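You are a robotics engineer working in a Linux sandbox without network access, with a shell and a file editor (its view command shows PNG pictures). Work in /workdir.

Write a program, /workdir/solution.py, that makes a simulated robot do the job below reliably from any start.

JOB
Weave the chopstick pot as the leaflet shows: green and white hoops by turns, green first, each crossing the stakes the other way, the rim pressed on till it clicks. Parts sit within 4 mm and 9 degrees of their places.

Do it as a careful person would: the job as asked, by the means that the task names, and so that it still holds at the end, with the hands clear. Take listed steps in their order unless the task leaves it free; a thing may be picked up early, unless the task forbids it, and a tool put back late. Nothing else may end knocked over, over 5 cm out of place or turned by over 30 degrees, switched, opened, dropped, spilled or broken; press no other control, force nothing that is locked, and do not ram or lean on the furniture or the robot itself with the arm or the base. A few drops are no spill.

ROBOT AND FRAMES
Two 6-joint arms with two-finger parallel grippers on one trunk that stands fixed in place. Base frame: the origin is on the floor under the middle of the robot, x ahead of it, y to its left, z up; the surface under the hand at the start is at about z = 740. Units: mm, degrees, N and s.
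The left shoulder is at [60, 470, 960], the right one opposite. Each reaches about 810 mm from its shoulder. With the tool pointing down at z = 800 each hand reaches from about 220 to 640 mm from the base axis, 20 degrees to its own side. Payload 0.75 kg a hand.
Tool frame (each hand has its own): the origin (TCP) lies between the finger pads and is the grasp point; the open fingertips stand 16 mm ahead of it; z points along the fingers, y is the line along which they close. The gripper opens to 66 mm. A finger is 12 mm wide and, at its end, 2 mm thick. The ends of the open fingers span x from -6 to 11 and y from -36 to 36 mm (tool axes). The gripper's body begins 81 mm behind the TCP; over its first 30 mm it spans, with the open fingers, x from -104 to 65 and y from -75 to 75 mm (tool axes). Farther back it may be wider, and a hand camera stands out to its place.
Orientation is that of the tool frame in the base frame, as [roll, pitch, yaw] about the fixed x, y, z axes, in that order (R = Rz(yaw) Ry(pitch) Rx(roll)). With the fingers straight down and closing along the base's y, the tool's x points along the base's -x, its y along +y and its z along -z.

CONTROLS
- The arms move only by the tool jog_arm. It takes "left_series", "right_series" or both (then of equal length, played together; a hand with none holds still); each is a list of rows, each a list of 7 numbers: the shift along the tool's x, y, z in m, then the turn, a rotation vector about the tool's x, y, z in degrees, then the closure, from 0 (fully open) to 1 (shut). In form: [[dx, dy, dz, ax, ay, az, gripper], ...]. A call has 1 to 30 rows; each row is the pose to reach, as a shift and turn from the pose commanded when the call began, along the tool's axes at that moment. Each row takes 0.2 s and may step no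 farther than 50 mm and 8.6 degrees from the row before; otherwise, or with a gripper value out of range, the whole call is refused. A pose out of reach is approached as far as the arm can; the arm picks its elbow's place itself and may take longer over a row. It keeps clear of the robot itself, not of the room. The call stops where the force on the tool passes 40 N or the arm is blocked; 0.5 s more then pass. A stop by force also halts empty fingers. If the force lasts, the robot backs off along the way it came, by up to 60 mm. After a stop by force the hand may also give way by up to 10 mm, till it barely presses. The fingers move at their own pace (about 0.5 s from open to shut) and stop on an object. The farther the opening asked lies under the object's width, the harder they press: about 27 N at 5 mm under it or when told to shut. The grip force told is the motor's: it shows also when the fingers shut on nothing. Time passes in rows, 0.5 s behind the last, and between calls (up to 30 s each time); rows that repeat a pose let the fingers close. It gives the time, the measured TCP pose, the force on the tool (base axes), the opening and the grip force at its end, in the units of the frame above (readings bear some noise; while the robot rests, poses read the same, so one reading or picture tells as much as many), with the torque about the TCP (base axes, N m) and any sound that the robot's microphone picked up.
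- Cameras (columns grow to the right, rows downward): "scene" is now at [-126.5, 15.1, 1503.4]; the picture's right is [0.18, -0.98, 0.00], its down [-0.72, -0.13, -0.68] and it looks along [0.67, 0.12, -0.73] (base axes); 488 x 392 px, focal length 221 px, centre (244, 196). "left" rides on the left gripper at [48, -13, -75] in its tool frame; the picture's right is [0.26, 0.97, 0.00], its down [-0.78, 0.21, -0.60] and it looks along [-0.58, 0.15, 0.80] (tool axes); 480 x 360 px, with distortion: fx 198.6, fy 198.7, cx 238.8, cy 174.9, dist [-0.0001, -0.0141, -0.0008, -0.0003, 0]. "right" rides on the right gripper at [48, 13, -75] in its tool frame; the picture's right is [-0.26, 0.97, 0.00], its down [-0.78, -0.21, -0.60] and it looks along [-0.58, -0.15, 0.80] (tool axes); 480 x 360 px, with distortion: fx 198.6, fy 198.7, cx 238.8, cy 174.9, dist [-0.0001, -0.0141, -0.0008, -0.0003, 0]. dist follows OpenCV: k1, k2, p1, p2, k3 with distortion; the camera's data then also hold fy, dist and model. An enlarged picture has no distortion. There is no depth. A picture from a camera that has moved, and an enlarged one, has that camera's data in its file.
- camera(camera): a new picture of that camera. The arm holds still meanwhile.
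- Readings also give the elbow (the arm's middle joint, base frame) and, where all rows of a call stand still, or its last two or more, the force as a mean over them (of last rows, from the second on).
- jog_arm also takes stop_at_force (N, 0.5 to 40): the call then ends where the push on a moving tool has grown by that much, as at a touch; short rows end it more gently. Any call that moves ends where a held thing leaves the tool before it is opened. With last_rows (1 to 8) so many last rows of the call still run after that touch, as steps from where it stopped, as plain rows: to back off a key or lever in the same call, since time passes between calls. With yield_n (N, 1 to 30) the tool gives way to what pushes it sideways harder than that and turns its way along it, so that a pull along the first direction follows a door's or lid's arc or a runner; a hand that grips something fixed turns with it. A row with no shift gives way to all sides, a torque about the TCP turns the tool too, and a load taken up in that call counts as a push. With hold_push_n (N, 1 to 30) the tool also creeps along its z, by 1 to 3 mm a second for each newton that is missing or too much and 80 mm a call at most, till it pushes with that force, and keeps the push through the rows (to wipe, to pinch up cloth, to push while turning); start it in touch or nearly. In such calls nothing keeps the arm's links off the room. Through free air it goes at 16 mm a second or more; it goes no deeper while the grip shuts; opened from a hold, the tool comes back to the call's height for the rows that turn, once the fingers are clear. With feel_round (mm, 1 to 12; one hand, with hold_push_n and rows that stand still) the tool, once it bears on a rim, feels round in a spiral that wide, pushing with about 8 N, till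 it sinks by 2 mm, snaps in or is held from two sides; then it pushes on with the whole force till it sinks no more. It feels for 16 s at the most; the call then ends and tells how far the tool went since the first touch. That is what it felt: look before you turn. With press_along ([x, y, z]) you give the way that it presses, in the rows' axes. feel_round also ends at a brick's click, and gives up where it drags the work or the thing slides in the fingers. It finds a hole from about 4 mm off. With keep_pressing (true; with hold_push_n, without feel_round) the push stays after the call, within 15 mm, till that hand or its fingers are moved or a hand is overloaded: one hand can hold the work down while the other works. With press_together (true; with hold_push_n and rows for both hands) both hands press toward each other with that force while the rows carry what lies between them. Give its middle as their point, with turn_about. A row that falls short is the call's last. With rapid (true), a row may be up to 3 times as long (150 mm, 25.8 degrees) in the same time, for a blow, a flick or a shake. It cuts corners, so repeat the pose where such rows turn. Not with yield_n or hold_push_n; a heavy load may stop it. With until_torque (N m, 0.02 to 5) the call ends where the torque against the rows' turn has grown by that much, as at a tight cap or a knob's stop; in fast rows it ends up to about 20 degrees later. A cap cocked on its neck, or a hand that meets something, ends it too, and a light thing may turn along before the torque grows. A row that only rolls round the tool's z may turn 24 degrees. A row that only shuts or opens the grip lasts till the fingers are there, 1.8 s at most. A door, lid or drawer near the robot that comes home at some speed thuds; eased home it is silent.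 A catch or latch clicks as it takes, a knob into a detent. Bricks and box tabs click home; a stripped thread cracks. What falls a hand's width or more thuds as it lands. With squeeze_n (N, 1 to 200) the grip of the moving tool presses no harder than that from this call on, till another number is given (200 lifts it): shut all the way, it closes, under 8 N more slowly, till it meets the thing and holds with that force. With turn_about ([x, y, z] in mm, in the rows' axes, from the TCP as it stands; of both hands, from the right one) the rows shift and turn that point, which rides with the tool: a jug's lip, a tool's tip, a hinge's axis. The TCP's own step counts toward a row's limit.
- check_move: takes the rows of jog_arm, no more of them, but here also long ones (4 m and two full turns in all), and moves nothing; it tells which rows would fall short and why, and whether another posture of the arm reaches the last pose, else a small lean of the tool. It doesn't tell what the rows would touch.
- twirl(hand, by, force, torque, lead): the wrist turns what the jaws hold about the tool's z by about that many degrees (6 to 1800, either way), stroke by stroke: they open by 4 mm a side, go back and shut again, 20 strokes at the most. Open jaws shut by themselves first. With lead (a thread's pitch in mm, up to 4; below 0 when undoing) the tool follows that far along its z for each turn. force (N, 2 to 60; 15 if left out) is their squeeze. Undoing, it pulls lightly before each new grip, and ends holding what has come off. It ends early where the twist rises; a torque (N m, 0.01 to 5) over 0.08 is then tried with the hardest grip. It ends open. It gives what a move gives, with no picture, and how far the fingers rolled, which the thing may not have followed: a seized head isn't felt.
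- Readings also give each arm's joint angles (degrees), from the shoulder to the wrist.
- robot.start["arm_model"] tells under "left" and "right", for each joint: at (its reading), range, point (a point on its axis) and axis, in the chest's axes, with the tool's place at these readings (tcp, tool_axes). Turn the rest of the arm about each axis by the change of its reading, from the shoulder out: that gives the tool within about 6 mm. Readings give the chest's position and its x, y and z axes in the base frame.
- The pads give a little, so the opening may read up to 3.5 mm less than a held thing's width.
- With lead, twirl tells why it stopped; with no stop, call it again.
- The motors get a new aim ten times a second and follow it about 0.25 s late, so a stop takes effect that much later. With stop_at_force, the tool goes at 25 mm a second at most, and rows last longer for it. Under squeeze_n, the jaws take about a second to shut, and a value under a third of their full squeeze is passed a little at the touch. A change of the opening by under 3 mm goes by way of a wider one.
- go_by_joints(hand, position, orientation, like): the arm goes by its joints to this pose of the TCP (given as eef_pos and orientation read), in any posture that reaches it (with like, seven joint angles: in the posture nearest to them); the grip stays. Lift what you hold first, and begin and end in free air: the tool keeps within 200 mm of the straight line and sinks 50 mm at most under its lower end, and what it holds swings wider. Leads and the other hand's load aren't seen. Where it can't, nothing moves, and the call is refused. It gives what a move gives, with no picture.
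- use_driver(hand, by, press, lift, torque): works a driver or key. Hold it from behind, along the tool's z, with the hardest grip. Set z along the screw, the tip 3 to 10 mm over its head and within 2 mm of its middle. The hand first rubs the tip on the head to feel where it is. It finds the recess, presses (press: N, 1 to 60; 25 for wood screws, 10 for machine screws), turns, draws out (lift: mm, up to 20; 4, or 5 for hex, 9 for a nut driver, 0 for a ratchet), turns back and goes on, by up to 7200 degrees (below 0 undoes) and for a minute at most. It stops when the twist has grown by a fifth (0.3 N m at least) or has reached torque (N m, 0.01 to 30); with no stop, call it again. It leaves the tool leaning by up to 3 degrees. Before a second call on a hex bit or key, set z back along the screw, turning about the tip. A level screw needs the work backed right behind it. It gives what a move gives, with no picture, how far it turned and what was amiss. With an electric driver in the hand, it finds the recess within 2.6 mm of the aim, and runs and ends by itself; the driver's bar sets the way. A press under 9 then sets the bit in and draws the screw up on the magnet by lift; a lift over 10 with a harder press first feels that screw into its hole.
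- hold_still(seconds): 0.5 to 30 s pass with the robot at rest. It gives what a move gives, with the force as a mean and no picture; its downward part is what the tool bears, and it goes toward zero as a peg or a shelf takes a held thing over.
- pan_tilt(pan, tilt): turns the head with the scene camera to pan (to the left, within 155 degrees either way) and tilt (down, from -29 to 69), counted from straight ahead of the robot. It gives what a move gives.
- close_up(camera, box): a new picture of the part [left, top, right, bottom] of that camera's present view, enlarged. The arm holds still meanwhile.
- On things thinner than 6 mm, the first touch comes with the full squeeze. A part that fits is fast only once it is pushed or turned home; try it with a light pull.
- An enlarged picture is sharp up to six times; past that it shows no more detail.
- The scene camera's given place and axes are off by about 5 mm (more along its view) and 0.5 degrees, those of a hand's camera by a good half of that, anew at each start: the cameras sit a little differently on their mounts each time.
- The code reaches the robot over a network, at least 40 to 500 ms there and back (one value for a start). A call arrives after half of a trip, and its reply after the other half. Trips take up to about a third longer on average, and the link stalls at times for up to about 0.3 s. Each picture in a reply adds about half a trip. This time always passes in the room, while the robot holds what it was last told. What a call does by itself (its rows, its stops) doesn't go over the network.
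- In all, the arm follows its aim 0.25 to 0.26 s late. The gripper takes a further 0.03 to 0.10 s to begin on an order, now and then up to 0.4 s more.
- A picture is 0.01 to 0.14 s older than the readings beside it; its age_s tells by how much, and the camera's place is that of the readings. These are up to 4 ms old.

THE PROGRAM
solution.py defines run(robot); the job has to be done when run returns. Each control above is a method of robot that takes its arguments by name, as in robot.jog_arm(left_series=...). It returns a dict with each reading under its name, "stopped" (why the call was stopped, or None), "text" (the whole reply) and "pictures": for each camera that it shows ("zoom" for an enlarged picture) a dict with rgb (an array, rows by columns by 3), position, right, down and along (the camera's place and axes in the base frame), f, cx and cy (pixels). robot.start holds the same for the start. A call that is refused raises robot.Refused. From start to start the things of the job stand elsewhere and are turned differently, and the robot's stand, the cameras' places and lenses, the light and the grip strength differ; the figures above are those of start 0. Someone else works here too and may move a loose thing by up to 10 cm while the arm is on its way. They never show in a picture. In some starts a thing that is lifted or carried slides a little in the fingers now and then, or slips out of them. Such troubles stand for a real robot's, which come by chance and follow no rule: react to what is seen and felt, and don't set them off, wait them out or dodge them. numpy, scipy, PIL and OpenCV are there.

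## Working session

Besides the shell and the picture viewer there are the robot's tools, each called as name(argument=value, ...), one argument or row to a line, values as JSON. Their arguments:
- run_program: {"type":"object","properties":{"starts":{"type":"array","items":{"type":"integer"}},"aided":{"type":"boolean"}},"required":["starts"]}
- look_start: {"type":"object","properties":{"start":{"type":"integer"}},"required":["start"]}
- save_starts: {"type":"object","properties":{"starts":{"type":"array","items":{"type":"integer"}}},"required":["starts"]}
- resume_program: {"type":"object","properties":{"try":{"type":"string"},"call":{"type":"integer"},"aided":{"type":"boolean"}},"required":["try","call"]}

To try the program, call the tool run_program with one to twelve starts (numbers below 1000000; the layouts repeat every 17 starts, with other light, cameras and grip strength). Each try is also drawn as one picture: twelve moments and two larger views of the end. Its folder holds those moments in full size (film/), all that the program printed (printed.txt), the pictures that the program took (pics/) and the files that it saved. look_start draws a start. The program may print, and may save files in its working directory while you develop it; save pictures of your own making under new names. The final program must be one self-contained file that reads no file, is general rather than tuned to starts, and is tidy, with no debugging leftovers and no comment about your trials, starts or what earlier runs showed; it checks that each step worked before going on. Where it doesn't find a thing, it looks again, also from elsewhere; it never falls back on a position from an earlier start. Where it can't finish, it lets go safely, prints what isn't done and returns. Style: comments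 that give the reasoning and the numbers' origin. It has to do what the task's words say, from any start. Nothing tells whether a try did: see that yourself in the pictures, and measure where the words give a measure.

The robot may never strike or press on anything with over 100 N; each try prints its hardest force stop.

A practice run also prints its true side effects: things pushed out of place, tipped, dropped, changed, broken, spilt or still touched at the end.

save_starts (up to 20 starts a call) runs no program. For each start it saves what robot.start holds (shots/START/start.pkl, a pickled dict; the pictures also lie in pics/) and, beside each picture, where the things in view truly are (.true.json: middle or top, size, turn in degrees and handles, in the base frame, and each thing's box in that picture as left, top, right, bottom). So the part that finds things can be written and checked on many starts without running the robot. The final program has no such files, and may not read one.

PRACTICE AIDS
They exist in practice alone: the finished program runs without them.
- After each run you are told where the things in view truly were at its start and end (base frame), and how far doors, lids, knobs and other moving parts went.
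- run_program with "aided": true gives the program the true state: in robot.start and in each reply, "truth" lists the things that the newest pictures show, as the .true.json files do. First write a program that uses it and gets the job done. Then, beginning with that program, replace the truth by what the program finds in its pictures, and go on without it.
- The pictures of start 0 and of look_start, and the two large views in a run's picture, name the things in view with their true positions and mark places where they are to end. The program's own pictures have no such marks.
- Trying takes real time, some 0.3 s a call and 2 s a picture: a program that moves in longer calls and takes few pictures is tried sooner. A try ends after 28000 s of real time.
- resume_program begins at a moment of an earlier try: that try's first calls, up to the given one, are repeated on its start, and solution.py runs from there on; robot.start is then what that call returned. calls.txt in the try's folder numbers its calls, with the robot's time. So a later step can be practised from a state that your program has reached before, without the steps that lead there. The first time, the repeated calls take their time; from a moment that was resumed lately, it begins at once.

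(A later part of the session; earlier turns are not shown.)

View /tmp/m2.png

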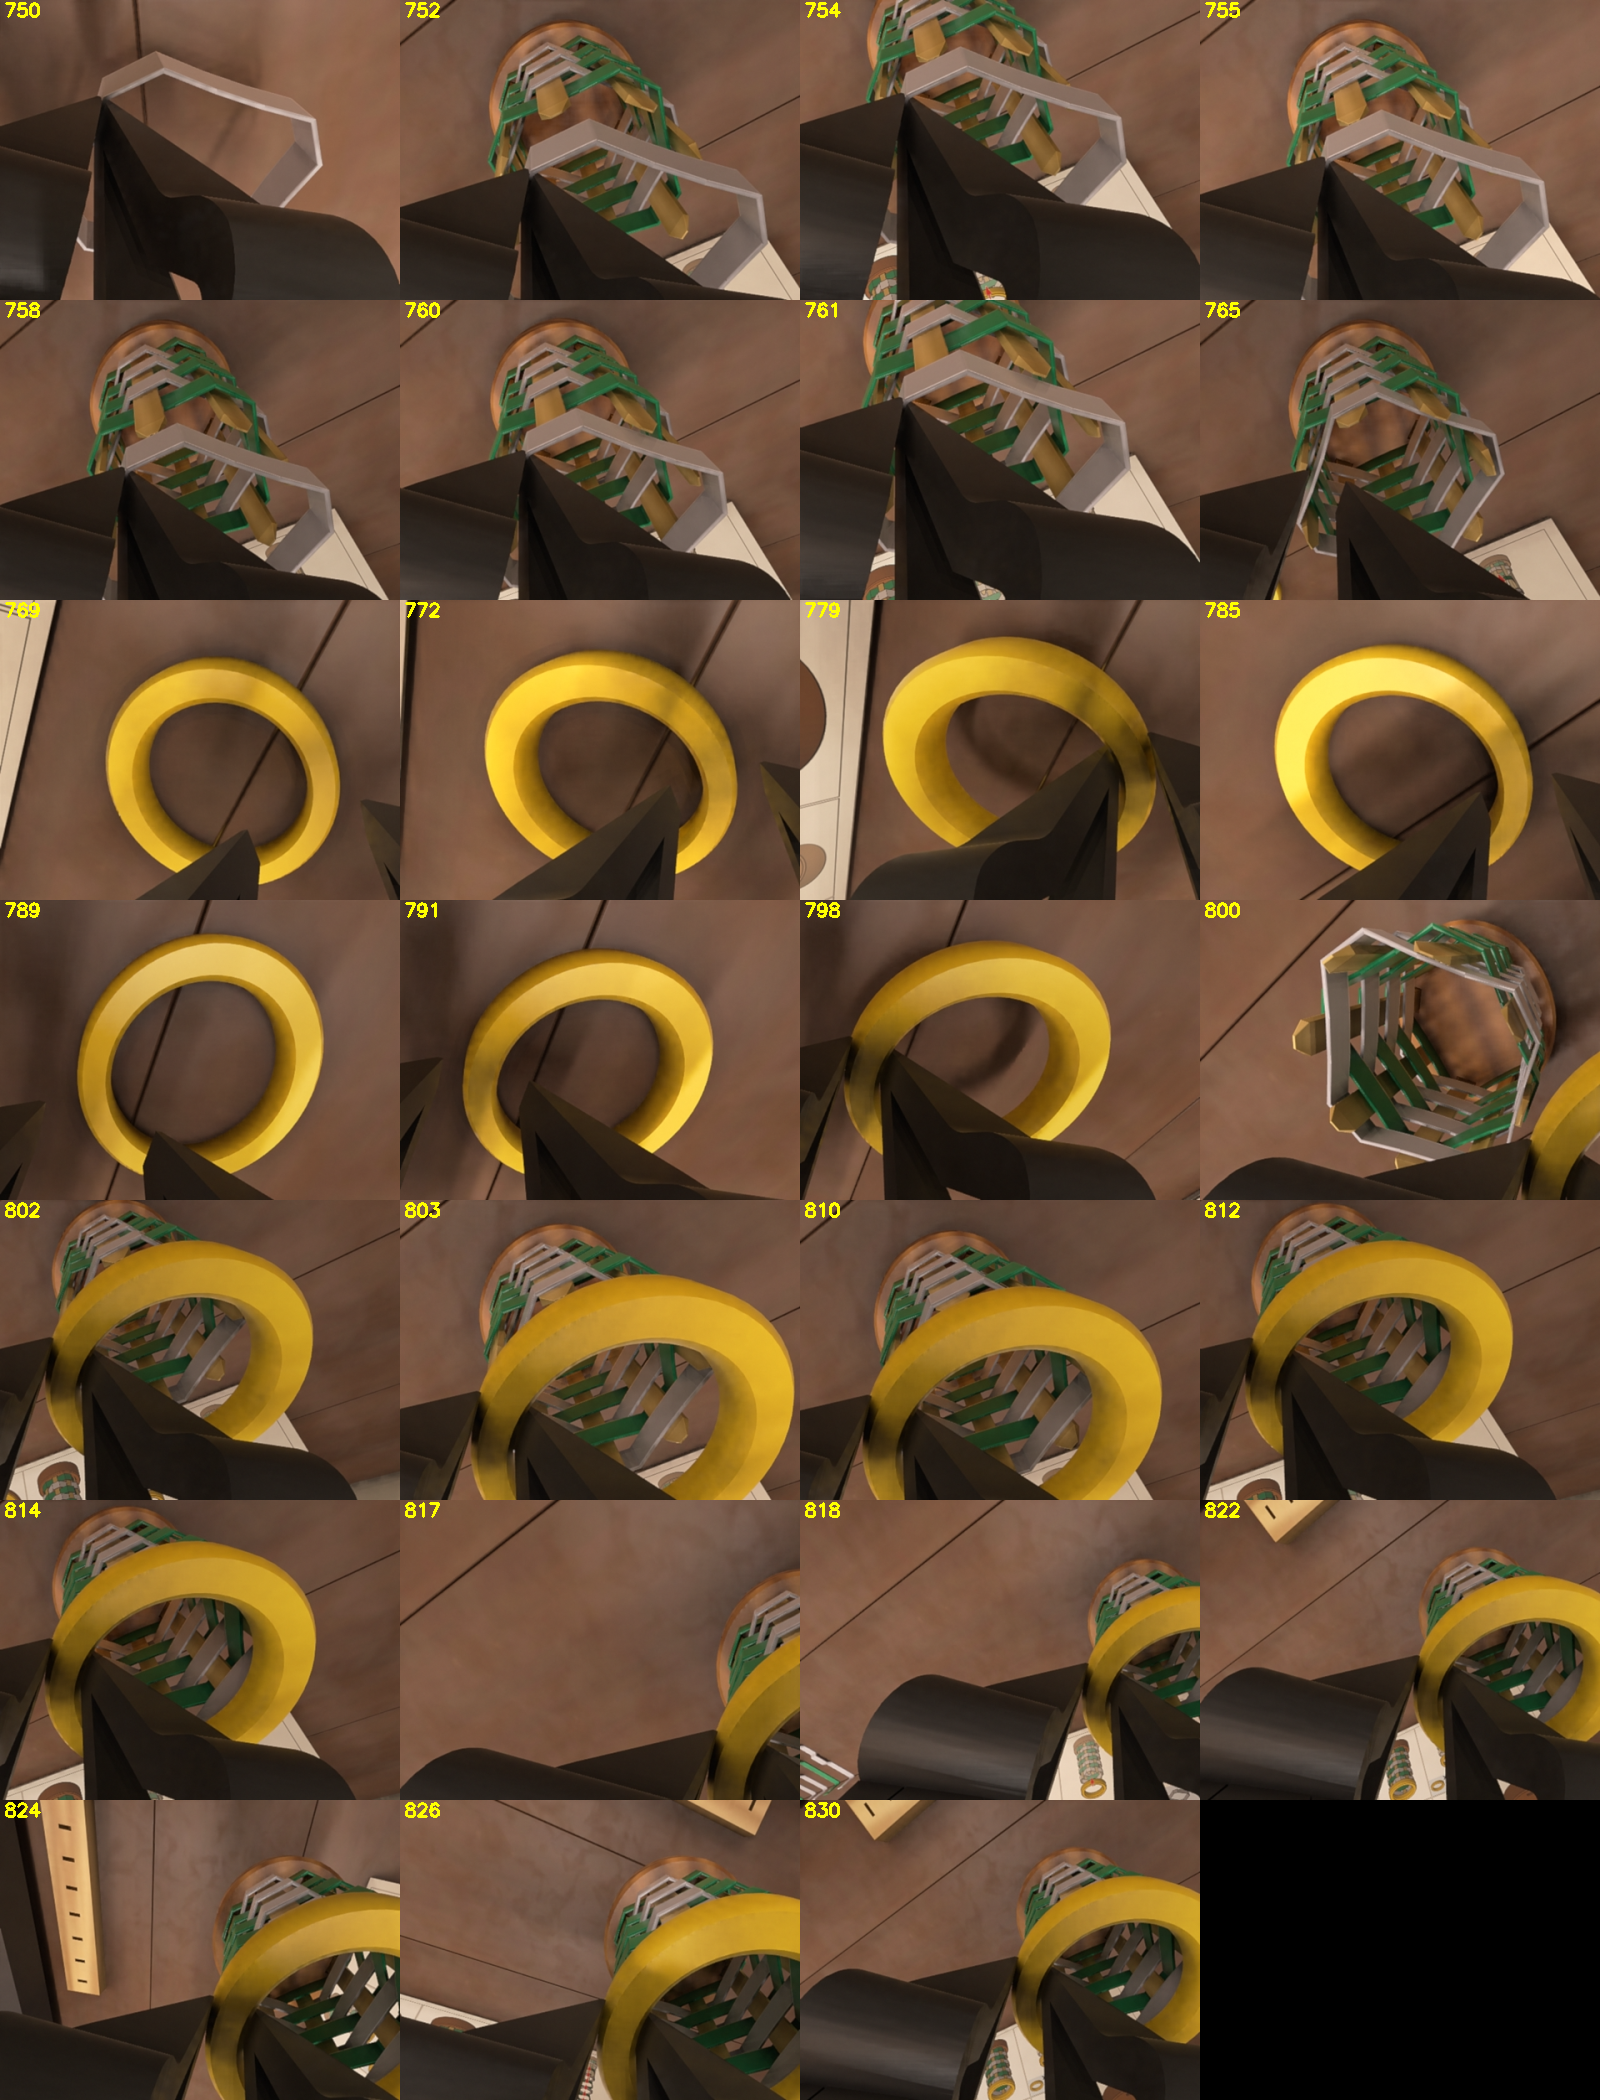

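```bash
cd /workdir; cat src/c_arm.py
```

```text
# ---------------------------------------------------------------- arms

# Links, from robot.start["arm_model"]: shoulder to elbow, elbow to wrist, wrist to TCP.
UPPER, FORE, HAND = 305.9, 300., 199.8
# The middle of the fingertips. This and the finger's shape are from the hand cameras' pictures.
TIP = np.array([3., 0, 16])
# Their corner on the camera's side, which touches first when the hand leans out.
HEEL = np.array([7.9, 0, 16])
# A finger: corners (x, y from its pad outward, z) of the wedge and of the knuckle behind it.
FINGER = [np.array([[x, y, z] for xs, ys, z in part for x in xs for y in ys], float) for part in (
    [((-3, 9), (-.5, 4), 17), ((-25, 19), (-.5, 25), -34)],
    [((-40, 19), (0, 25), -34), ((-45, 28), (5, 27), -43), ((-45, 28), (5, 30), -62)])]
# The edges of its outline: the back, the end and the lower side.
FINGER_EDGES = np.vstack([line([7.9, 3.3, 16], [13.7, 15.1, -12], 14), line([-1.65, .35, 16], [7.9, .35, 16], 12),
                          line([-11.6, 3, -12], [-1.65, .35, 16], 14)])
# Corners of the gripper's body, from the task's figures, and of its camera.
BODY = np.array([[x, side * y, z] for x, y, z in ((-104, 75, -81), (65, 75, -81), (80, 35, -56)) for side in (-1, 1)], float)
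TABLE = 740
# x and z of the front edge of the robot's own deck, from check_move.
DECK = 160, 890
SHOULDER = np.eye(6)[1]


def clearance(T, opening, points):
    """How far the hand at pose T stays off these points, and its body off the table and the robot's own deck."""
    x, y, z = app(inv(T), points).T
    half = opening / 2
    behind, ahead, aside = (np.interp(z, [-81, -80, -56, -55, -35, -34, 17], sizes) for sizes in (
        [104, 45, 45, 45, 45, 25, 3], [80, 80, 80, 28, 28, 19, 9], [75, *[half + 30] * 4, half + 25, half + 4]))
    body = app(T, BODY)
    return min(np.max([-behind - x, x - ahead, abs(y) - aside, z - 17], 0).min(), body[:, 2].min() - TABLE,
               np.maximum(body[:, 0] - DECK[0], body[:, 2] - DECK[1]).min())


class Arm:
    """One arm with its camera, made to go where it is told to within a millimetre.

    Joints are counted as waist, shoulder, elbow, roll, wrist and spin. Two things stand
    between a command and the tool. Friction leaves each joint behind its aim by an amount
    that depends on the way it last moved (lag); the aims are led by that much. And the
    readings are off by some degrees (errors); pictures of level things show by how much.
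    """

    def __init__(self, robot, name):
        self.robot, self.name = robot, name
        self.side = 1 if name == 'left' else -1
        self.shoulder = np.array([60, 470 * self.side, 960.])
        # The camera's told place and the told pose differ by up to a millimetre; skew makes them agree.
        self.heard, self.skew = '', np.zeros(6)
        self.read(robot.start)
        self.aim, self.closure = self.forward(self.q), 0.
        first = View(robot.start['pictures'][name])
        self.lens = first.f, first.centre
        self.mount = self.told_mount = inv(self.aim) @ first.pose
        # Reading minus aim after moving up (first row) and down; refined with every move.
        self.lag = np.array([[-.15, -.2, 0, -.15, -.2, -.3], [.15, 2., .85, .15, .1, .3]])
        # The six joints' errors, and x, y and yaw of the thing in view; the task tells of 2 to 6 degrees.
        self.errors, self.doubt = np.zeros(9), np.diag([1.5, 1.5, 1.5, 3, 3, 3, 0, 0, 0]) ** 2
        self.keep_errors()
        # What the fingers hold, its pose in the tool's frame, and the opening that lets it go.
        self.held = self.hold = self.release = None

    # ---- kinematics

    def forward(self, q):
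        upper = rot([0, 0, q[0]]) @ rot([0, q[1], 0])
        fore = upper @ rot([0, q[2], 0])
        tool = fore @ rot([0, 0, q[3]]) @ rot([0, q[4], 0]) @ rot([0, 0, q[5]])
        return pose(self.shoulder + UPPER * upper[:, 2] + FORE * fore[:, 2] + HAND * tool[:, 2], tool)

    def wrist(self, T):
        return T[:3, 3] - HAND * T[:3, 2] - self.shoulder

    def backward(self, T):
        """Joints for a pose; one out of reach gives the stretched arm."""
        w = self.wrist(T)
        d = np.clip(norm(w), 50, UPPER + FORE - .01)
        shoulder = np.degrees(np.arctan2(norm(w[:2]), w[2])
                              - np.arccos((UPPER ** 2 + d * d - FORE ** 2) / (2 * UPPER * d)))
        elbow = np.degrees(np.arccos((d * d - UPPER ** 2 - FORE ** 2) / (2 * UPPER * FORE)))
        rest = (rot([0, 0, heading(w)]) @ rot([0, shoulder + elbow, 0])).T @ T[:3, :3]
        return np.r_[heading(w), shoulder, elbow, Rotation.from_matrix(rest).as_euler('ZYZ', degrees=True)]

    def joints(self, T):
        return self.backward(T) - self.errors[:6]

    @property
    def tool(self):
        return self.forward(self.q + self.errors[:6])

    @property
    def cruise(self):
        """Height of the TCP on its way: the fingertips and what they hold clear the stakes by 20 mm."""
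        return 1062 if isinstance(self.held, Stake) else 955

    def reaches(self, T, spare=10):
        """Whether a pose is within reach, with a bend left in the elbow and room in the joints.

        The shoulder's range ends at 81 degrees (its reading counts 11 less), and the aims lead by up to 3.
        """
        q, w = self.joints(T), self.wrist(T)
        return (norm(w[:2]) > 150 and norm(w) < UPPER + FORE - spare
                and q[1] < 78 and abs(q[3]) < 80 and 12 < q[4] < 120 and abs(q[5]) < 160)

    def within(self, T):
        """The pose, drawn toward the shoulder as far as it takes to be in reach."""
        w = self.wrist(T)
        over = norm(w[:2]) - np.sqrt((UPPER + FORE - 10) ** 2 - w[2] ** 2)
        return pose(max(over, 0) * way(heading(-w))) @ T

    def distance(self, T):
        return norm(T[:2, 3] - self.shoulder[:2])

    def bearing(self, T):
        """Direction from a place toward the shoulder: the tool's yaw with no spin."""
        return heading(self.shoulder[:2] - T[:2, 3])

    # ---- seeing

    def camera(self, q, errors):
        return self.forward(q + errors[:6]) @ self.mount

    def vantage(self, T, distance, turn=0, lean=5):
        """The steepest pose from which the camera sees a place in front of the fingers."""
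        sight = self.mount[:3, 3] + distance * unit(np.array([-.22, 0, 1]))
        turned = [down(self.bearing(T), a) @ rot([0, 0, turn]) for a in range(lean, -50, -5)]
        poses = [pose(T[:3, 3] - R @ sight, R) for R in turned]
        poses = [raised(X, max(0, self.cruise - X[2, 3])) for X in poses]
        return next((X for X in poses if self.reaches(X, 15)), self.within(poses[len(poses) // 2]))

    def look(self, points, fingers=False):
        """The closest enlargement that shows these points; the fingers are left out of it."""
        f, centre = self.lens
        c = app(inv(self.camera(self.q, self.errors)), np.reshape(points, (-1, 3)))
        size = np.array([480, 360])
        uv = np.clip(centre + f * c[:, :2] / np.maximum(c[:, 2:], 1), 0, size)
        half = size * np.clip((np.ptp(uv, axis=0) / size).max(), 1 / 6, .99) / 2
        middle = np.clip((uv.min(0) + uv.max(0)) / 2, half, size - half)
        reply = self.robot.close_up(camera=self.name, box=np.r_[middle - half, middle + half].tolist())
        view = View(reply['pictures']['zoom'])
        # A hand that bears on something may have crept on since the last reading, and made it click.
        self.heard += reply.get('heard') or ''
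        view.q = self.backward(view.pose @ inv(self.told_mount))
        self.skew, self.q = self.skew + (view.q - self.q) * self.settled, view.q
        view.pose, view.tool = self.camera(self.q, self.errors), self.tool
        return view if fingers else view.behind(app(view.tool, (part + [0, self.opening / 2, 0]) * [1, side, 1])
                                                for side in (-1, 1) for part in FINGER)

    def find_mount(self):
        """The camera sits some millimetres off its told place; the fingers show by how much."""
        one = FINGER_EDGES + [0, self.opening / 2, 0, 0, 0, 0]
        marks = np.vstack([one, one * [1, -1, 1, -1, 1, -1]])
        view = self.look(app(self.tool, marks[:, :3] * [1.5, 1.2, 1]), fingers=True)
        model = [(view, lambda T, view: marks, np.array([0, 1., 0, 0]))]
        rough = scan(model, [view.tool @ pose([0, 0, z]) for z in range(-8, 9, 2)], nudges((9, .8), (9, .8)), .6)
        seen = fit(model, rough, (4, 4, 4, .05, .05, .1))
        rec('mount', view, T=seen.pose, m=marks); log('mount', self.name, six(inv(view.tool) @ seen.pose), seen.share)  #D
        if seen.share > .7:
            self.mount = inv(seen.pose) @ view.tool @ self.mount
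        return seen.share > .7

    def calibrate(self, view, seen, height, again=False):
        """Refines the errors (Kalman filter) from a level thing of known height.

        The errors change a little with posture, so each new thing starts from the base ones;
        again tells that it is the thing last seen, and hasn't moved. Returns its new pose.
        """
        relative = inv(view.pose) @ seen.pose
        if not again:
            self.errors = self.base[0].copy()
            T = self.camera(view.q, self.errors) @ relative
            self.errors[6:] = *T[:2, 3], heading(T[:3, 0])
            self.doubt = self.base[1] + np.diag([.2] * 6 + [300, 300, 100]) ** 2

        def gaps(x):
            return six(inv(level(x[6:], height, x[8])) @ self.camera(view.q, x) @ relative)

        # What constant errors leave unexplained between near postures: .5 mm and .25 degrees.
        x, noise = self.errors, seen.doubt + np.diag([.5, .5, .5, .25, .25, .25]) ** 2
        for _ in range(2):
            gap, slopes = slope_of(gaps, x)
            gain = self.doubt @ slopes.T @ np.linalg.inv(slopes @ self.doubt @ slopes.T + noise)
            x = self.errors - gain @ (gap + slopes @ (self.errors - x))
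        self.errors, self.doubt = x, self.doubt - gain @ slopes @ self.doubt
        return self.camera(view.q, x) @ relative

    def keep_errors(self):
        self.base = self.errors, np.pad(self.doubt[:6, :6], (0, 3))

    # ---- moving

    def read(self, reply):
        R = Rotation.from_euler('xyz', reply[self.name + '_orientation'], degrees=True).as_matrix()
        self.q, self.settled = self.backward(pose(reply[self.name + '_eef_pos'], R)) + self.skew, False
        self.force = np.array(reply[self.name + '_contact_force'])
        self.opening = reply[self.name + '_gripper_width']
        self.heard += reply.get('heard') or ''
        self.reply = reply

    def rise(self):
        """Goes up by the one control that takes a pose outright; from then on the aim is known."""
        self.aim = self.within(raised(self.forward(self.q), max(5, 1025 - self.tool[2, 3])))
        angles = Rotation.from_matrix(self.aim[:3, :3]).as_euler('xyz', degrees=True)
        self.read(self.robot.go_by_joints(hand=self.name, position=self.aim[:3, 3].tolist(), orientation=angles.tolist(),
                                          like=list(self.reply[self.name + '_joint angles'])))
        log('rise', self.name, self.q - self.backward(self.aim))  #D

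    def recover(self):
        """Gets clear of the table, and sure of the aim again, which a stop leaves in doubt."""
        self.move(self.tool, *self.lane(self.tool, max(1020, self.cruise)), step=15, free=False)
        self.rise()

    def send(self, aims):
        """Plays joint aims as rows of jog_arm. Returns whether it ran to the end."""
        poses, last = [], self.backward(self.aim)
        for q in aims:
            step = six(inv(self.forward(last)) @ self.forward(q))
            count = int(max(norm(step[:3]) / 46, norm(step[3:]) / 8)) + 1
            poses += [self.forward(last + (q - last) * (i + 1) / count) for i in range(count)]
            last = q
        for i in range(0, len(poses), 30):
            rows = [[*(six(inv(self.aim) @ T) * ([.001] * 3 + [1] * 3)).tolist(), self.closure]
                    for T in poses[i:i + 30]]
            self.read(self.robot.jog_arm(**{self.name + '_series': rows}))
            self.aim = poses[i:i + 30][-1]
            note(self)  #D
            if self.reply['stopped'] or 'out of reach' in self.reply['text']:
                self.aim = self.forward(self.q)
                if self.held and 'left the tool' in self.reply['text']:
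                    raise Slip(f'the {self.held.name} has slipped from the fingers')
                return False
        return True

    def follow(self, path, free=True):
        """Goes through joint readings, leading each joint by its lag.

        In free air it learns the lag, and a stop is a trouble.
        """
        path = np.array([self.q, *path])
        sense = np.sign(np.diff(path, axis=0)) * (np.ptp(path, axis=0) > .03)
        lead = sense * (self.lag[1] - self.lag[0]) / 2 - self.lag.mean(0)
        done = self.send([path[0] + lead[0], *(path[1:] + lead), path[-1] + lead[-1]])
        if free:
            if not done:
                raise Trouble(f'the {self.name} arm was stopped: {self.reply["stopped"]}')
            rec('mv', kind='move', aim=path[-1] + lead[-1], q=self.q, sense=sense[-1], target=path[-1], arm=self.name)  #D
            miss = np.clip(self.q - path[-1], -1, 1)
            self.lag += miss * np.where(sense[-1] > 0, [[.4], [.2]], [[.2], [.4]]) * abs(sense[-1])

    def between(self, A, B, step):
        """Joint readings along the straight way from A to B, easing in and out."""
        first, last = self.joints(A), self.joints(B)
        count = int(1.3 * max(norm(B[:3, 3] - A[:3, 3]) / step, norm(last - first) / 7)) + 1
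        path = []
        for t in np.arange(1, count + 1) / count:
            t = .5 * t + .25 - .25 * np.cos(np.pi * t)
            z = unit(A[:3, 2] * (1 - t) + B[:3, 2] * t)
            x = unit(np.cross([0, 1, 0], z))
            wrist = self.shoulder + self.wrist(A) * (1 - t) + self.wrist(B) * t
            q = self.joints(pose(wrist + HAND * z, np.c_[x, np.cross(z, x), z]))
            path.append(np.r_[q[:5], first[5] * (1 - t) + last[5] * t])
        return path

    def move(self, *poses, step=35, free=True):
        poses = [self.tool, *poses]
        self.follow([q for A, B in zip(poses, poses[1:]) for q in self.between(A, B, step)], free)

    def lane(self, T, height):
        """The way from a pose up to a height."""
        rise = height - T[2, 3]
        return [self.within(raised(T, rise * t)) for t in (.4, 1) if rise > 5]

    def travel(self, T):
        """Up, across and down, so that nothing on the table is in the way."""
        self.move(*self.lane(self.tool, self.cruise), *self.lane(T, self.cruise)[::-1], T)

    def park(self):
        self.travel(pose([330, 470 * self.side, max(1020, self.cruise)], down(180)))

    def swing(self, point, depth):
        """Where a point (base frame) gets as the shoulder alone lowers it by depth, and the joints' change."""
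        arm = point - self.shoulder
        reach = norm(arm[:2])
        return point + depth * np.r_[arm[:2] * arm[2] / reach ** 2, -1], SHOULDER * np.degrees(depth / reach)

    def miss(self, T, point):
        """Where a point (tool frame) would land if it sank now, and its height; both from where pose T has it."""
        now, goal = app(self.tool, point), app(T, point)
        return (self.swing(now, now[2] - goal[2])[0] - goal)[:2], now[2] - goal[2]

    def trim(self, T, point=TIP, near=1.2, height=0, tries=5):
        """Brings a point (tool frame) to where pose T has it, or to where it can sink there from that height.

        On small steps the joints stick and then jump by 3 mm. A dying wobble leaves each in the middle
        of its play instead, with a scatter of .6 mm; the shoulder comes from above, as it will go on.
        Returns whether it got within near.
        """
        target = self.joints(T) - self.swing(app(T, point), height)[1]
        for _ in range(tries):
            sag, play = self.lag.mean(0), (self.lag[1] - self.lag[0]) / 2
            wobble = np.array([(play + size) * sense for size, sense in zip(
                (.5, .4, .3, .2, .1, 0, 0, 0), (-1, 1, -1, 1, -1, 1, 0, 0))])
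            wobble[:, 1] = play[1] * np.array([-1, -1, -1, 1, 1, 1, 1, 1]) - [.9, .9, .9, .9, .45, 0, 0, 0]
            if not self.send(target - sag + wobble):
                raise Trouble(f'the {self.name} arm was stopped: {self.reply["stopped"]}')
            self.lag, self.settled = self.lag + .5 * np.clip(self.q - target, -1, 1), True
            aside, above = self.miss(T, point)
            log('      trim', aside, above - height, self.q - target); rec('mv', kind='trim', aim=target - sag, q=self.q, arm=self.name)  #D
            if norm(aside) < near and abs(above - height) < 2:
                return True
        return False

    def sink(self, point, depth):
        """Lowers a point (tool frame) by the shoulder alone, which strays least from its way."""
        change = self.swing(app(self.tool, point), depth)[1]
        aim = self.backward(self.aim)
        aim[1] = self.q[1] - self.lag[0, 1]
        self.send([aim + change * t for t in [*np.linspace(0, 1, int(depth / 3.5) + 2)[1:], 1]])

    def load(self, force, q):
        """How far the joints' aims must lead for the fingertips to press down with a force.

        Shoulder and elbow give by 1 degree for 5.6 N m. A lower aim for the tool would push sideways too.
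        """
        lever = slope_of(lambda q: app(self.forward(q), TIP), q)[1][2] * 180 / np.pi / 1000
        return -force * lever / 5.6 * [0, 1, 1, 0, 0, 0]

    def press(self, force):
        self.follow([self.q + self.load(force, self.q) * t for t in (.3, .6, 1, 1.001, 1.002)], free=False)

    def touch(self, T, force):
        """Sets the fingertips down from 10 mm above a pose, and presses with a force."""
        self.move(raised(T, 10), step=12)
        self.trim(raised(T, 10), near=1.5)
        self.move(raised(T, -2), step=4, free=False)
        self.press(force)

    def set_jaws(self, opening):
        """The opening that the jaws take during the next move."""
        self.closure = float(np.clip(1 - opening / 66, 0, 1))

    def grip(self, opening):
        self.set_jaws(opening)
        self.send([self.q - self.lag.mean(0)] * 4)
```

```bash
cd /workdir; python3 - <<'E'
import cv2,numpy as np
ims=[cv2.imread(f'runs/036_start66/pics/{n}_zoom.png') for n in (810,812,814,826)]
print([i.shape for i in ims])
ims=[cv2.resize(i,(800,600)) for i in ims]
cv2.imwrite('/tmp/m2.png',np.vstack([np.hstack(ims[:2]),np.hstack(ims[2:])]))
E
cat src/d_parts.py; cat build.sh final.sh; ls dev
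```

```text
[(358, 480, 3), (358, 480, 3), (358, 480, 3), (358, 480, 3)]
# ---------------------------------------------------------------- the parts
# Sizes were measured in close pictures of the parts. A pose is that of the middle of the top.

def rays(*radii):
    return np.stack([circle(r, 0, 20)[:, :2] for r in radii], 1)


def grip_at(hold, depth, turn, lean, roll=0):
    """The tool's pose with its fingertips depth below a hold, closing along the hold's y.

    It leans about its closing axis, and rolls so that the fingers point toward the hold's y.
    """
    return hold @ pose([0, 0, -depth], rot([roll, 0, 0]) @ down(turn, lean)) @ pose(-TIP)


class Stake:
    """Thin along x, blunt at its lower end, and pointed over its top 8 mm."""
    # Empty jaws read 0; on a stake they read 1 mm or more.
    name, length, least_opening = 'stake', 151, .5
    end = np.array([0., 0, -length])
    shape = Shape([box(1.25, 5.5, -length), box(1.25, 5.5, -8), box(.4, 2, 0)], spacing=1)
    # Bamboo is yellower than the foot, the table and the hoops, whatever the shade.
    tone = np.array([-1, 2.2, -1, -1.5])
    # It is taken by its faces. Deeper or wider, the fingers would push the stakes next to it.
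    grips = [grip_at(spin(90), 20, turn, lean) for turn in (0, 180) for lean in (0, -9, 9, -18, 18)]
    opening = 10

    def __init__(self, slot):
        self.slot = slot

    @classmethod
    def part(cls, low, high):
        def marks_of(T, view):
            marks = cls.shape.outline(T, view)
            return marks[(marks[:, 2] >= low) & (marks[:, 2] <= high)]
        return marks_of

    @classmethod
    def measure_top(cls, view, T):
        model = [(view, cls.part(-40, 0), cls.tone)]
        starts = [scan(model, [raised(T, dz)], nudges((7, .7), (7, .7)), .6) for dz in (0, -3, 3)]
        return best_of(fit(model, T, (3, 3, 1.5, 1, 1.5, 3), (6, 4, 3, 2, 2)) for T in starts)

    def measure_held(self, arm, others):
        """The pads fix it in all but its swing about the closing axis, so only that is sought far."""
        views = [arm.look(app(arm.tool @ arm.hold, points)).behind(others)
                 for points in ([*box(20, 20, -self.length), [0, 0, -35]], self.end + [0, 0, 8])]
        T = views[0].tool @ arm.hold
        model = [(view, self.part(-self.length, -25), self.tone) for view in views]
        T = scan(model, [T], nudges(None, None, None, (8, .25), (1.5, .15)), .4)
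        seen = fit(model, T, (.7, 1.2, .5, 3, .7, 1), (6, 4, 3, 2, 2))
        rec('held', views[0], T=seen.pose, kind='Stake', share=seen.share); rec('end', views[1], T=seen.pose, kind='Stake')  #D
        return seen._replace(pose=inv(views[0].tool) @ seen.pose)

    def pieces(self):
        return [self.shape.corners]


class Thing:
    """Something on the table.

    top: the height of its top. period: the turn after which it looks the same. tone and rise:
    how, and by how much, it stands out from the red-brown table. For spokes, slack and
    headings, see View.search.
    """
    slack, headings, turns, least_share, least_shown = 3, (0,), (0,), .6, .3

    def __init__(self):
        # Its pose, and the errors with which each arm last saw it.
        self.pose, self.errors = None, {}

    @property
    def hue(self):
        return self.tone

    def model(self, view, T=None):
        """What to fit; given a rough pose, without what is hidden there."""
        return [(view, self.shape.outline, self.tone)]

    def measure(self, view, T):
        """Its sighting, from a pose that is right to within 7 mm across and 8 % in range."""
        starts = [pose((T[:3, 3] - view.place) * far) @ T @ spin(turn)
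                  for far in (0, -.04, .04, -.08, .08) for turn in (0, -4, 4)]
        rough = scan(self.model(view), starts, nudges((7, 1.4), (7, 1.4)), 1)
        # The search for edges begins 2.5 mm to each side.
        first = max(6, round(2.5 * view.f / norm(T[:3, 3] - view.place)))
        reaches = first, first, 6, 5, 4, 3, 2, 2, 1.5
        # With little of it in view, the scan may stray from a pose that was nearly right.
        return best_of([fit(self.model(view, rough), rough, (10, 10, 10, 4, 4, 5), reaches),
                        fit(self.model(view, T), T, (5, 5, 5, 1.5, 1.5, 3), (2 * first, 1.5 * first, *reaches))])

    def guesses(self, view, near, half):
        return [scan(self.model(view), [T @ spin(turn) for turn in self.turns], nudges((6, 2), (6, 2)), 1.5)
                for _, T in view.search(self, near[:3, 3], half)[:5]]

    def find(self, view, near, half):
        """Sightings of such things within half of a place, the nearest first."""
        found = [self.measure(view, T) for T in self.guesses(view, near, half)]
        found = [seen for seen in found if self.sure(seen) and seen.shown > self.least_shown]
        return sorted(found, key=lambda seen: apart(seen.pose, near))

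    def sure(self, seen):
        """True outlines are found to two thirds or more, those of look-alikes to a half at most."""
        return seen.share > self.least_share and abs(seen.pose[2, 3] - self.top) < 25 and tilt(seen.pose) < 12

    def level(self, T):
        """The nearest pose in which it lies on the table."""
        return level(T[:2, 3], self.top, heading(T[:3, 0]))

    def solid(self):
        """Points on it for the hand to keep clear of."""
        return app(self.pose, circle(self.radius, 0, 24))

    def room(self, points):
        """Distance from its edge, as seen from above."""
        return norm(points - self.pose[:2, 3]) - self.radius

    def around(self, margin):
        return app(self.pose, circle(self.radius + margin, 0, 12))


class Ring(Thing):
    """A hoop or the rim. The fingertips go bite deep down its wall; a hold's y points inward.

    side: whether it best hangs on the camera's side of the fingers (-1) or on the other (1).
    """
    rolls = (0,)

    def risk(self, lean, roll):
        """A rolled hand may squeeze it out."""
        return abs(lean) / 2 + roll ** 2 / 10

    def grips(self, holds, lean):
        """(risk, tool on the ring, ring in the tool once the jaws have shut)."""
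        # The fingertips' lower corner stays 2 mm off the table.
        depth = min(self.bite, self.height - 2 - abs(lean) / 10)
        return [(self.risk(lean, roll), grip_at(hold, depth - roll / 26, turn, lean, roll),
                 inv(grip_at(hold, depth, turn, lean)))
                for hold in holds for turn in (0, 180) for roll in self.rolls if np.hypot(lean, roll) < 42]

    @property
    def opening(self):
        return self.wall + 15

    def pieces(self):
        corners = self.shape.corners.reshape(self.shape.rings, -1, 3)
        return [corners[:, [i - 1, i]].reshape(-1, 3) for i in range(corners.shape[1])]

    def measure_held(self, arm, others):
        view = arm.look(app(arm.tool @ arm.hold, np.vstack([circle(52, z, 12) for z in (5, -20)])))
        # It may have swung about the fingertips, mostly about the closing axis.
        tips = view.tool @ pose(TIP)
        starts = [bump(tips, [0, 0, 0, *turns]) @ pose(-TIP) @ arm.hold
                  for turns in itertools.product((0, -4, 4), (0, -5, 5, -10, 10, -15, 15), (0, -4, 4))]
        T = scan(self.model(view), starts, nudges((3, 1), (3, 1), (4, 2)), .7)
        # A thin wall's two edges are easily taken for one another, so nearby tilts are tried too.
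        seen = best_of(fit(self.model(view), bump(tips, [0, 0, 0, x, y, 0]) @ inv(tips) @ T, (4, 4, 4, 6, 6, 6),
                           (8, 6, 4, 3, 2, 2, 1.5)) for x, y in ((0, 0), (4, 0), (-4, 0), (0, 4), (0, -4)))
        rec('held', view, T=seen.pose, kind=type(self).__name__, share=seen.share)  #D
        # One that has been left on the table is seen as well, but below the fingertips.
        between = (inv(seen.pose) @ tips)[2, 3] < 0
        return seen._replace(pose=inv(view.tool) @ seen.pose, share=seen.share * between)


class Hoop(Ring):
    """Its x points at a flat that runs outside a stake."""
    radius, period, wall, height, pitch = 43, 90, 1.4, 14.3, 15
    # Its thin wall shows best right under the camera, and the stakes are seen through it.
    side, hover = -1, 7
    # Its wall is too thin to show in the jaws' reading.
    bite, least_opening = 7, -np.inf
    top = TABLE + height
    shape = Shape([hoop_ring(.69, -height), hoop_ring(.69, 0), hoop_ring(-.69, 0), hoop_ring(-.69, -height)], True)
    spokes, slack, turns = rays(39, 57, 21), 6, range(0, 90, 5)
    # The slants lie between stakes; the flats don't, and serve only to move it on the table.
    holds = [spin(90 * k) @ level((35.6, 13.8 * s), 0, 90 + 48 * s) for k in range(4) for s in (-1, 1)]
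    other_holds = [spin(90 * k) @ level((41.5, 0), 0, 90) for k in range(4)]
    # A rolled hand reaches farther; the pads then tip the thin wall up square to them.
    rolls = (0, 10, 18, 26, 34)


class Green(Hoop):
    name, tone, rise = 'green hoop', np.array([-1, .6, 0, 0]), .5


class White(Hoop):
    name, tone, rise = 'white hoop', np.array([-.6, 0, 1, -.5]), .55
    # The tone is blind to shadows; from afar, plain blue shows its thin wall better.
    hue = np.array([0, 0, 1., 0])


class Rim(Ring):
    """It has a funnelled groove underneath, which takes the stakes at any turn."""
    name, tone, rise = 'rim', np.array([0, 1, -.4, 0]), .8
    # Bright light bleaches its top, so its outline goes by brightness too; only its yellow tells it from the hoops.
    hue = np.array([0, 1., -1, 0])
    radius, period, wall, height = 44.25, 1, 12.5, 14
    # It hides the tips, so it is held away from the camera and poised higher than a hoop.
    side, hover = 1, 16
    bite, least_opening = 12, 8
    # To drag it: (how far ahead of its middle, opening) that set both fingertips on its wall.
    touches = [(27, 50)]
    top = TABLE + height
    shape = Shape([circle(r, z) for r, z in ((44.25, -14), (44.25, -2), (42.25, 0),
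                                              (33.75, 0), (31.75, -2), (31.75, -14))], True, 9)
    spokes = rays(38, 58, 19)
    holds, other_holds = [spin(22.5 * k) @ level((38, 0), 0, 90) for k in range(16)], []

    def risk(self, lean, roll):
        """Leaning by over 15 degrees, the fingers get little more than its bevel."""
        return super().risk(lean, roll) + 6 * max(0, abs(lean) - 15)


class Holder(Thing):
    """A block with eight slots for stakes, some of them filled."""

    def __init__(self, filled=()):
        super().__init__()
        self.filled = set(filled)

    def seat(self, k):
        """The pose of a stake in slot k."""
        return self.slots[k] @ pose([0, 0, Stake.length - self.depth])

    def outline(self, T, view):
        return np.vstack([self.edge] + [moved(self.slots[k], self.mouth) for k in range(8) if k not in self.filled])

    def cover(self):
        """Solids that stand on it and hide a part of it."""
        return [np.vstack([app(self.slots[k], box(1.25, 5.5, 0)), app(self.seat(k), box(1.25 + self.sway, 5.5, 0))])
                for k in self.filled]

    def model(self, view, T=None):
        return [(view if T is None else view.behind(app(T, c) for c in self.cover()), self.outline, self.tone)]

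    def solid(self):
        columns = [app(self.seat(k), box(1.25 + self.sway, 5.5, z))
                   for k in self.filled for z in np.linspace(self.depth - Stake.length, 0, 12)]
        return app(self.pose, np.vstack([self.edge[:, :3]] + columns))


class Rack(Holder):
    """Its slots are wide, so the tops of its stakes sway by 3 mm along the row."""
    name, tone, rise = 'rack', np.array([0, 1, -.5, 0]), .17
    # The leaflet's edge is as bright and straight, but not as yellow.
    hue = np.array([0, 1, -.85, 0])
    top, period, depth, sway = TABLE + 30, 180, 24, 3.5
    slots = [pose([28 * k - 98, 0, 0]) for k in range(8)]
    # As many marks on an end as on a side: only the ends tell where it is along its length.
    corners = box(115, 22.1, 0)
    edge = np.vstack([line(a, b, 50) for a, b in zip(np.roll(corners, 1, 0), corners)])
    mouth = loop(box(1.85, 6.4, 0)[::-1], 3)
    spokes = np.array([[[x, 12 * s], [x, 38 * s]] for x in range(-105, 106, 30) for s in (-1, 1)]
                      + [[[108 * s, y], [132 * s, y]] for s in (-1, 1) for y in (-12, -4, 4, 12)])
    slack, headings, least_share = 4, range(0, 180, 5), .78
    # To slide it, the fingers take it across, halfway down its sides; it is 44 mm wide.
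    grips = [grip_at(pose([x, 0, 0]), 14, turn, lean)
             for x in range(-100, 101, 20) for turn in (0, 180) for lean in (0, -10, -20, -30)]
    opening, least_opening = 62, 38

    def find(self, view, near, half):
        """It also fits one or two slots off, but less well, so those places are tried too."""
        found = super().find(view, near, half)
        others = [self.measure(view, best_of(found).pose @ pose([28 * k, 0, 0])) for k in (-2, -1, 1, 2) if found]
        return found and [best_of(found + [seen for seen in others if self.sure(seen)])]

    def room(self, points, T=None):
        """Distance from its edge; given a pose, from its edge there."""
        return off_line(points, *app(self.pose if T is None else T, [[-100, 0, 0], [100, 0, 0]])[:, :2]) - 25

    def around(self, margin):
        return app(self.pose, box(115 + margin, 22 + margin, 0))


class Pot(Holder):
    """The foot, and what has been built on it."""
    name, tone, rise = 'foot', np.array([.5, .5, 0, 0]), .45
    top, radius, period, depth, sway = TABLE + 26, 50, 45, 22, .5
    tips = Stake.length - depth
    slots = [spin(45 * k) @ pose([38, 0, 0]) for k in range(8)]
    # The bevel round its top, and each slot's mouth and throat.
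    edge = np.vstack([loop(circle(50, -2, 96), 9), loop(circle(48, 0, 96), 9)])
    mouth = np.vstack([loop(box(2.37, 6.75, 0)[::-1], 2), loop(box(1.37, 5.75, -1.2)[::-1], 2)])
    spokes, turns, least_shown = np.vstack([rays(44, 66), rays(20, 66)]), range(0, 45, 3), .15
    # To drag it: (how far ahead of its middle, opening) that set both fingertips inside the slots.
    touches = [(10, 30), (25, 30)]

    def __init__(self):
        super().__init__()
        self.rings = []

    @property
    def least_share(self):
        """Single stakes lean by half a millimetre, and their shadows blur the foot's edge."""
        return .4 if self.filled else .6

    def place(self, n):
        """Where ring n ends; each hoop is turned by one stake against the one below."""
        return level((0, 0), Hoop.pitch * (n + 1), 45 * n)

    @property
    def last_place(self):
        return self.place(len(self.rings) - 1)

    def cover(self):
        rings = [app(self.place(n), ring.shape.corners) for n, ring in enumerate(self.rings)]
        return super().cover() + ([np.vstack(rings)] if rings else [])

    def stakes(self, T, view):
        """Their outlines above the hoops; along the shafts every third mark will do."""
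        parts = [Stake.part(Hoop.pitch * len(self.rings) + 3 - self.tips, 0)(T @ self.seat(k), view) for k in self.filled]
        return np.vstack([moved(self.seat(k), marks[(marks[:, 2] > -9) | (np.arange(len(marks)) % 3 == 0)])
                          for k, marks in zip(self.filled, parts)])

    def top_ring(self, T, view):
        return moved(self.last_place, self.rings[-1].shape.outline(T @ self.last_place, view))

    def upper(self, view, least):
        """The model of the stakes till the rim hides them, and of the top ring if there are at least so many."""
        model = [(view, self.stakes, Stake.tone)] if len(self.rings) < 9 else []
        return model + ([(view, self.top_ring, self.rings[-1].tone)] if len(self.rings) >= least else [])

    def model(self, view, T=None):
        """Once all stakes stand, it is they that matter. A hoop has play on them, so it counts only when they are short."""
        return super().model(view, T) + (self.upper(view, 8) if len(self.filled) == 8 else [])

    def guesses(self, view, near, half):
        """Stakes and hoops hide the foot from the quick search, so then every place is tried."""
        if not self.filled:
            return super().guesses(view, near, half)
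        model = self.upper(view, 1) + ([] if self.rings else super().model(view))
        T = scan(model, near @ nudges((half + 13, 27), (half + 13, 27)), nudges((12, 3), (12, 3)), 2)
        return [scan(model, [T @ spin(turn) for turn in range(-18, 19, 3)], nudges((6, 2), (6, 2)), 1.5)]

    def measure_past_rim(self, view, T):
        """A held rim leaves two or three tips and an arc of the foot in view. They tell x and y, and no more."""
        model = super().model(view, T) + self.upper(view, 9)
        rough = scan(model, [T], nudges((1.5, .75), (1.5, .75)), .7)
        return fit(model, rough, (3, 3, .05, .02, .02, .03), (5, 4, 3, 2))

    def measure_hoop(self, view):
        """Sighting of the last hoop, sought only within the play that it has in its place."""
        model = self.rings[-1].model(view.behind(app(self.pose, stake) for stake in super().cover()))
        starts = [self.pose @ self.last_place @ spin(turn) for turn in (0, -2, 2)]
        return fit(model, scan(model, starts, nudges((2.4, .6), (2.4, .6), (2, 1)), .7), (1, 1, 1, 1, 1, 2), (6, 4, 3, 2, 2))

    def around(self, margin):
        heights = (0, self.tips) if len(self.filled) == 8 else (0,)
        return app(self.pose, np.vstack([circle(self.radius + margin - z / 12, z, 12) for z in heights]))


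#!/bin/bash
# dev build; extra python lines as arguments
cd /workdir
( cat src/a_geom.py src/b_view.py src/c_arm.py src/d_parts.py dev/dbg.py dev/rec.py; grep -v '#F$' src/e_job.py; cat dev/tail.py; for l in "$@"; do echo "$l"; done ) > solution.py
python3 -m py_compile solution.py
#!/bin/bash
cd /workdir
python3 - "${1:-solution.py}" <<'PY'
import re,sys
parts=[open(f'src/{f}.py').read() for f in ('a_geom','b_view','c_arm','d_parts','e_job')]
parts=['\n'.join(l[:-4] if l.endswith('  #F') else l for l in p.split('\n') if not l.endswith('#D')).strip('\n') for p in parts]
s=open('src/head.txt').read()+'\n\n\n'.join(parts)+'\n'
s=re.sub(r'\n\n\n+( +\S)',r'\n\n\1',s)
open(sys.argv[1],'w').write(s)
PY
python3 -m py_compile "${1:-solution.py}" && python3 dev/undef.py "${1:-solution.py}" | grep -v "unused local"
grep -n "log(\|rec(\|note(\|#D\|#F\|checkpoint\|truth" "${1:-solution.py}"; wc -l "${1:-solution.py}"
arm1.py
bundle.py
dbg.py
e1.py
e10.py
e11.py
e2.py
e3.py
e4.py
e5.py
e6.py
e7.py
e8.py
e9.py
find_test.py
fingers.py
hooks.py
layouts.py
lib0.py
montage.py
moves.py
pecks.py
plan_test.py
pot_bench.py
rec.py
rim_bench.py
rims.pkl
show.py
slides.py
tail.py
undef.py
vis0.py
```

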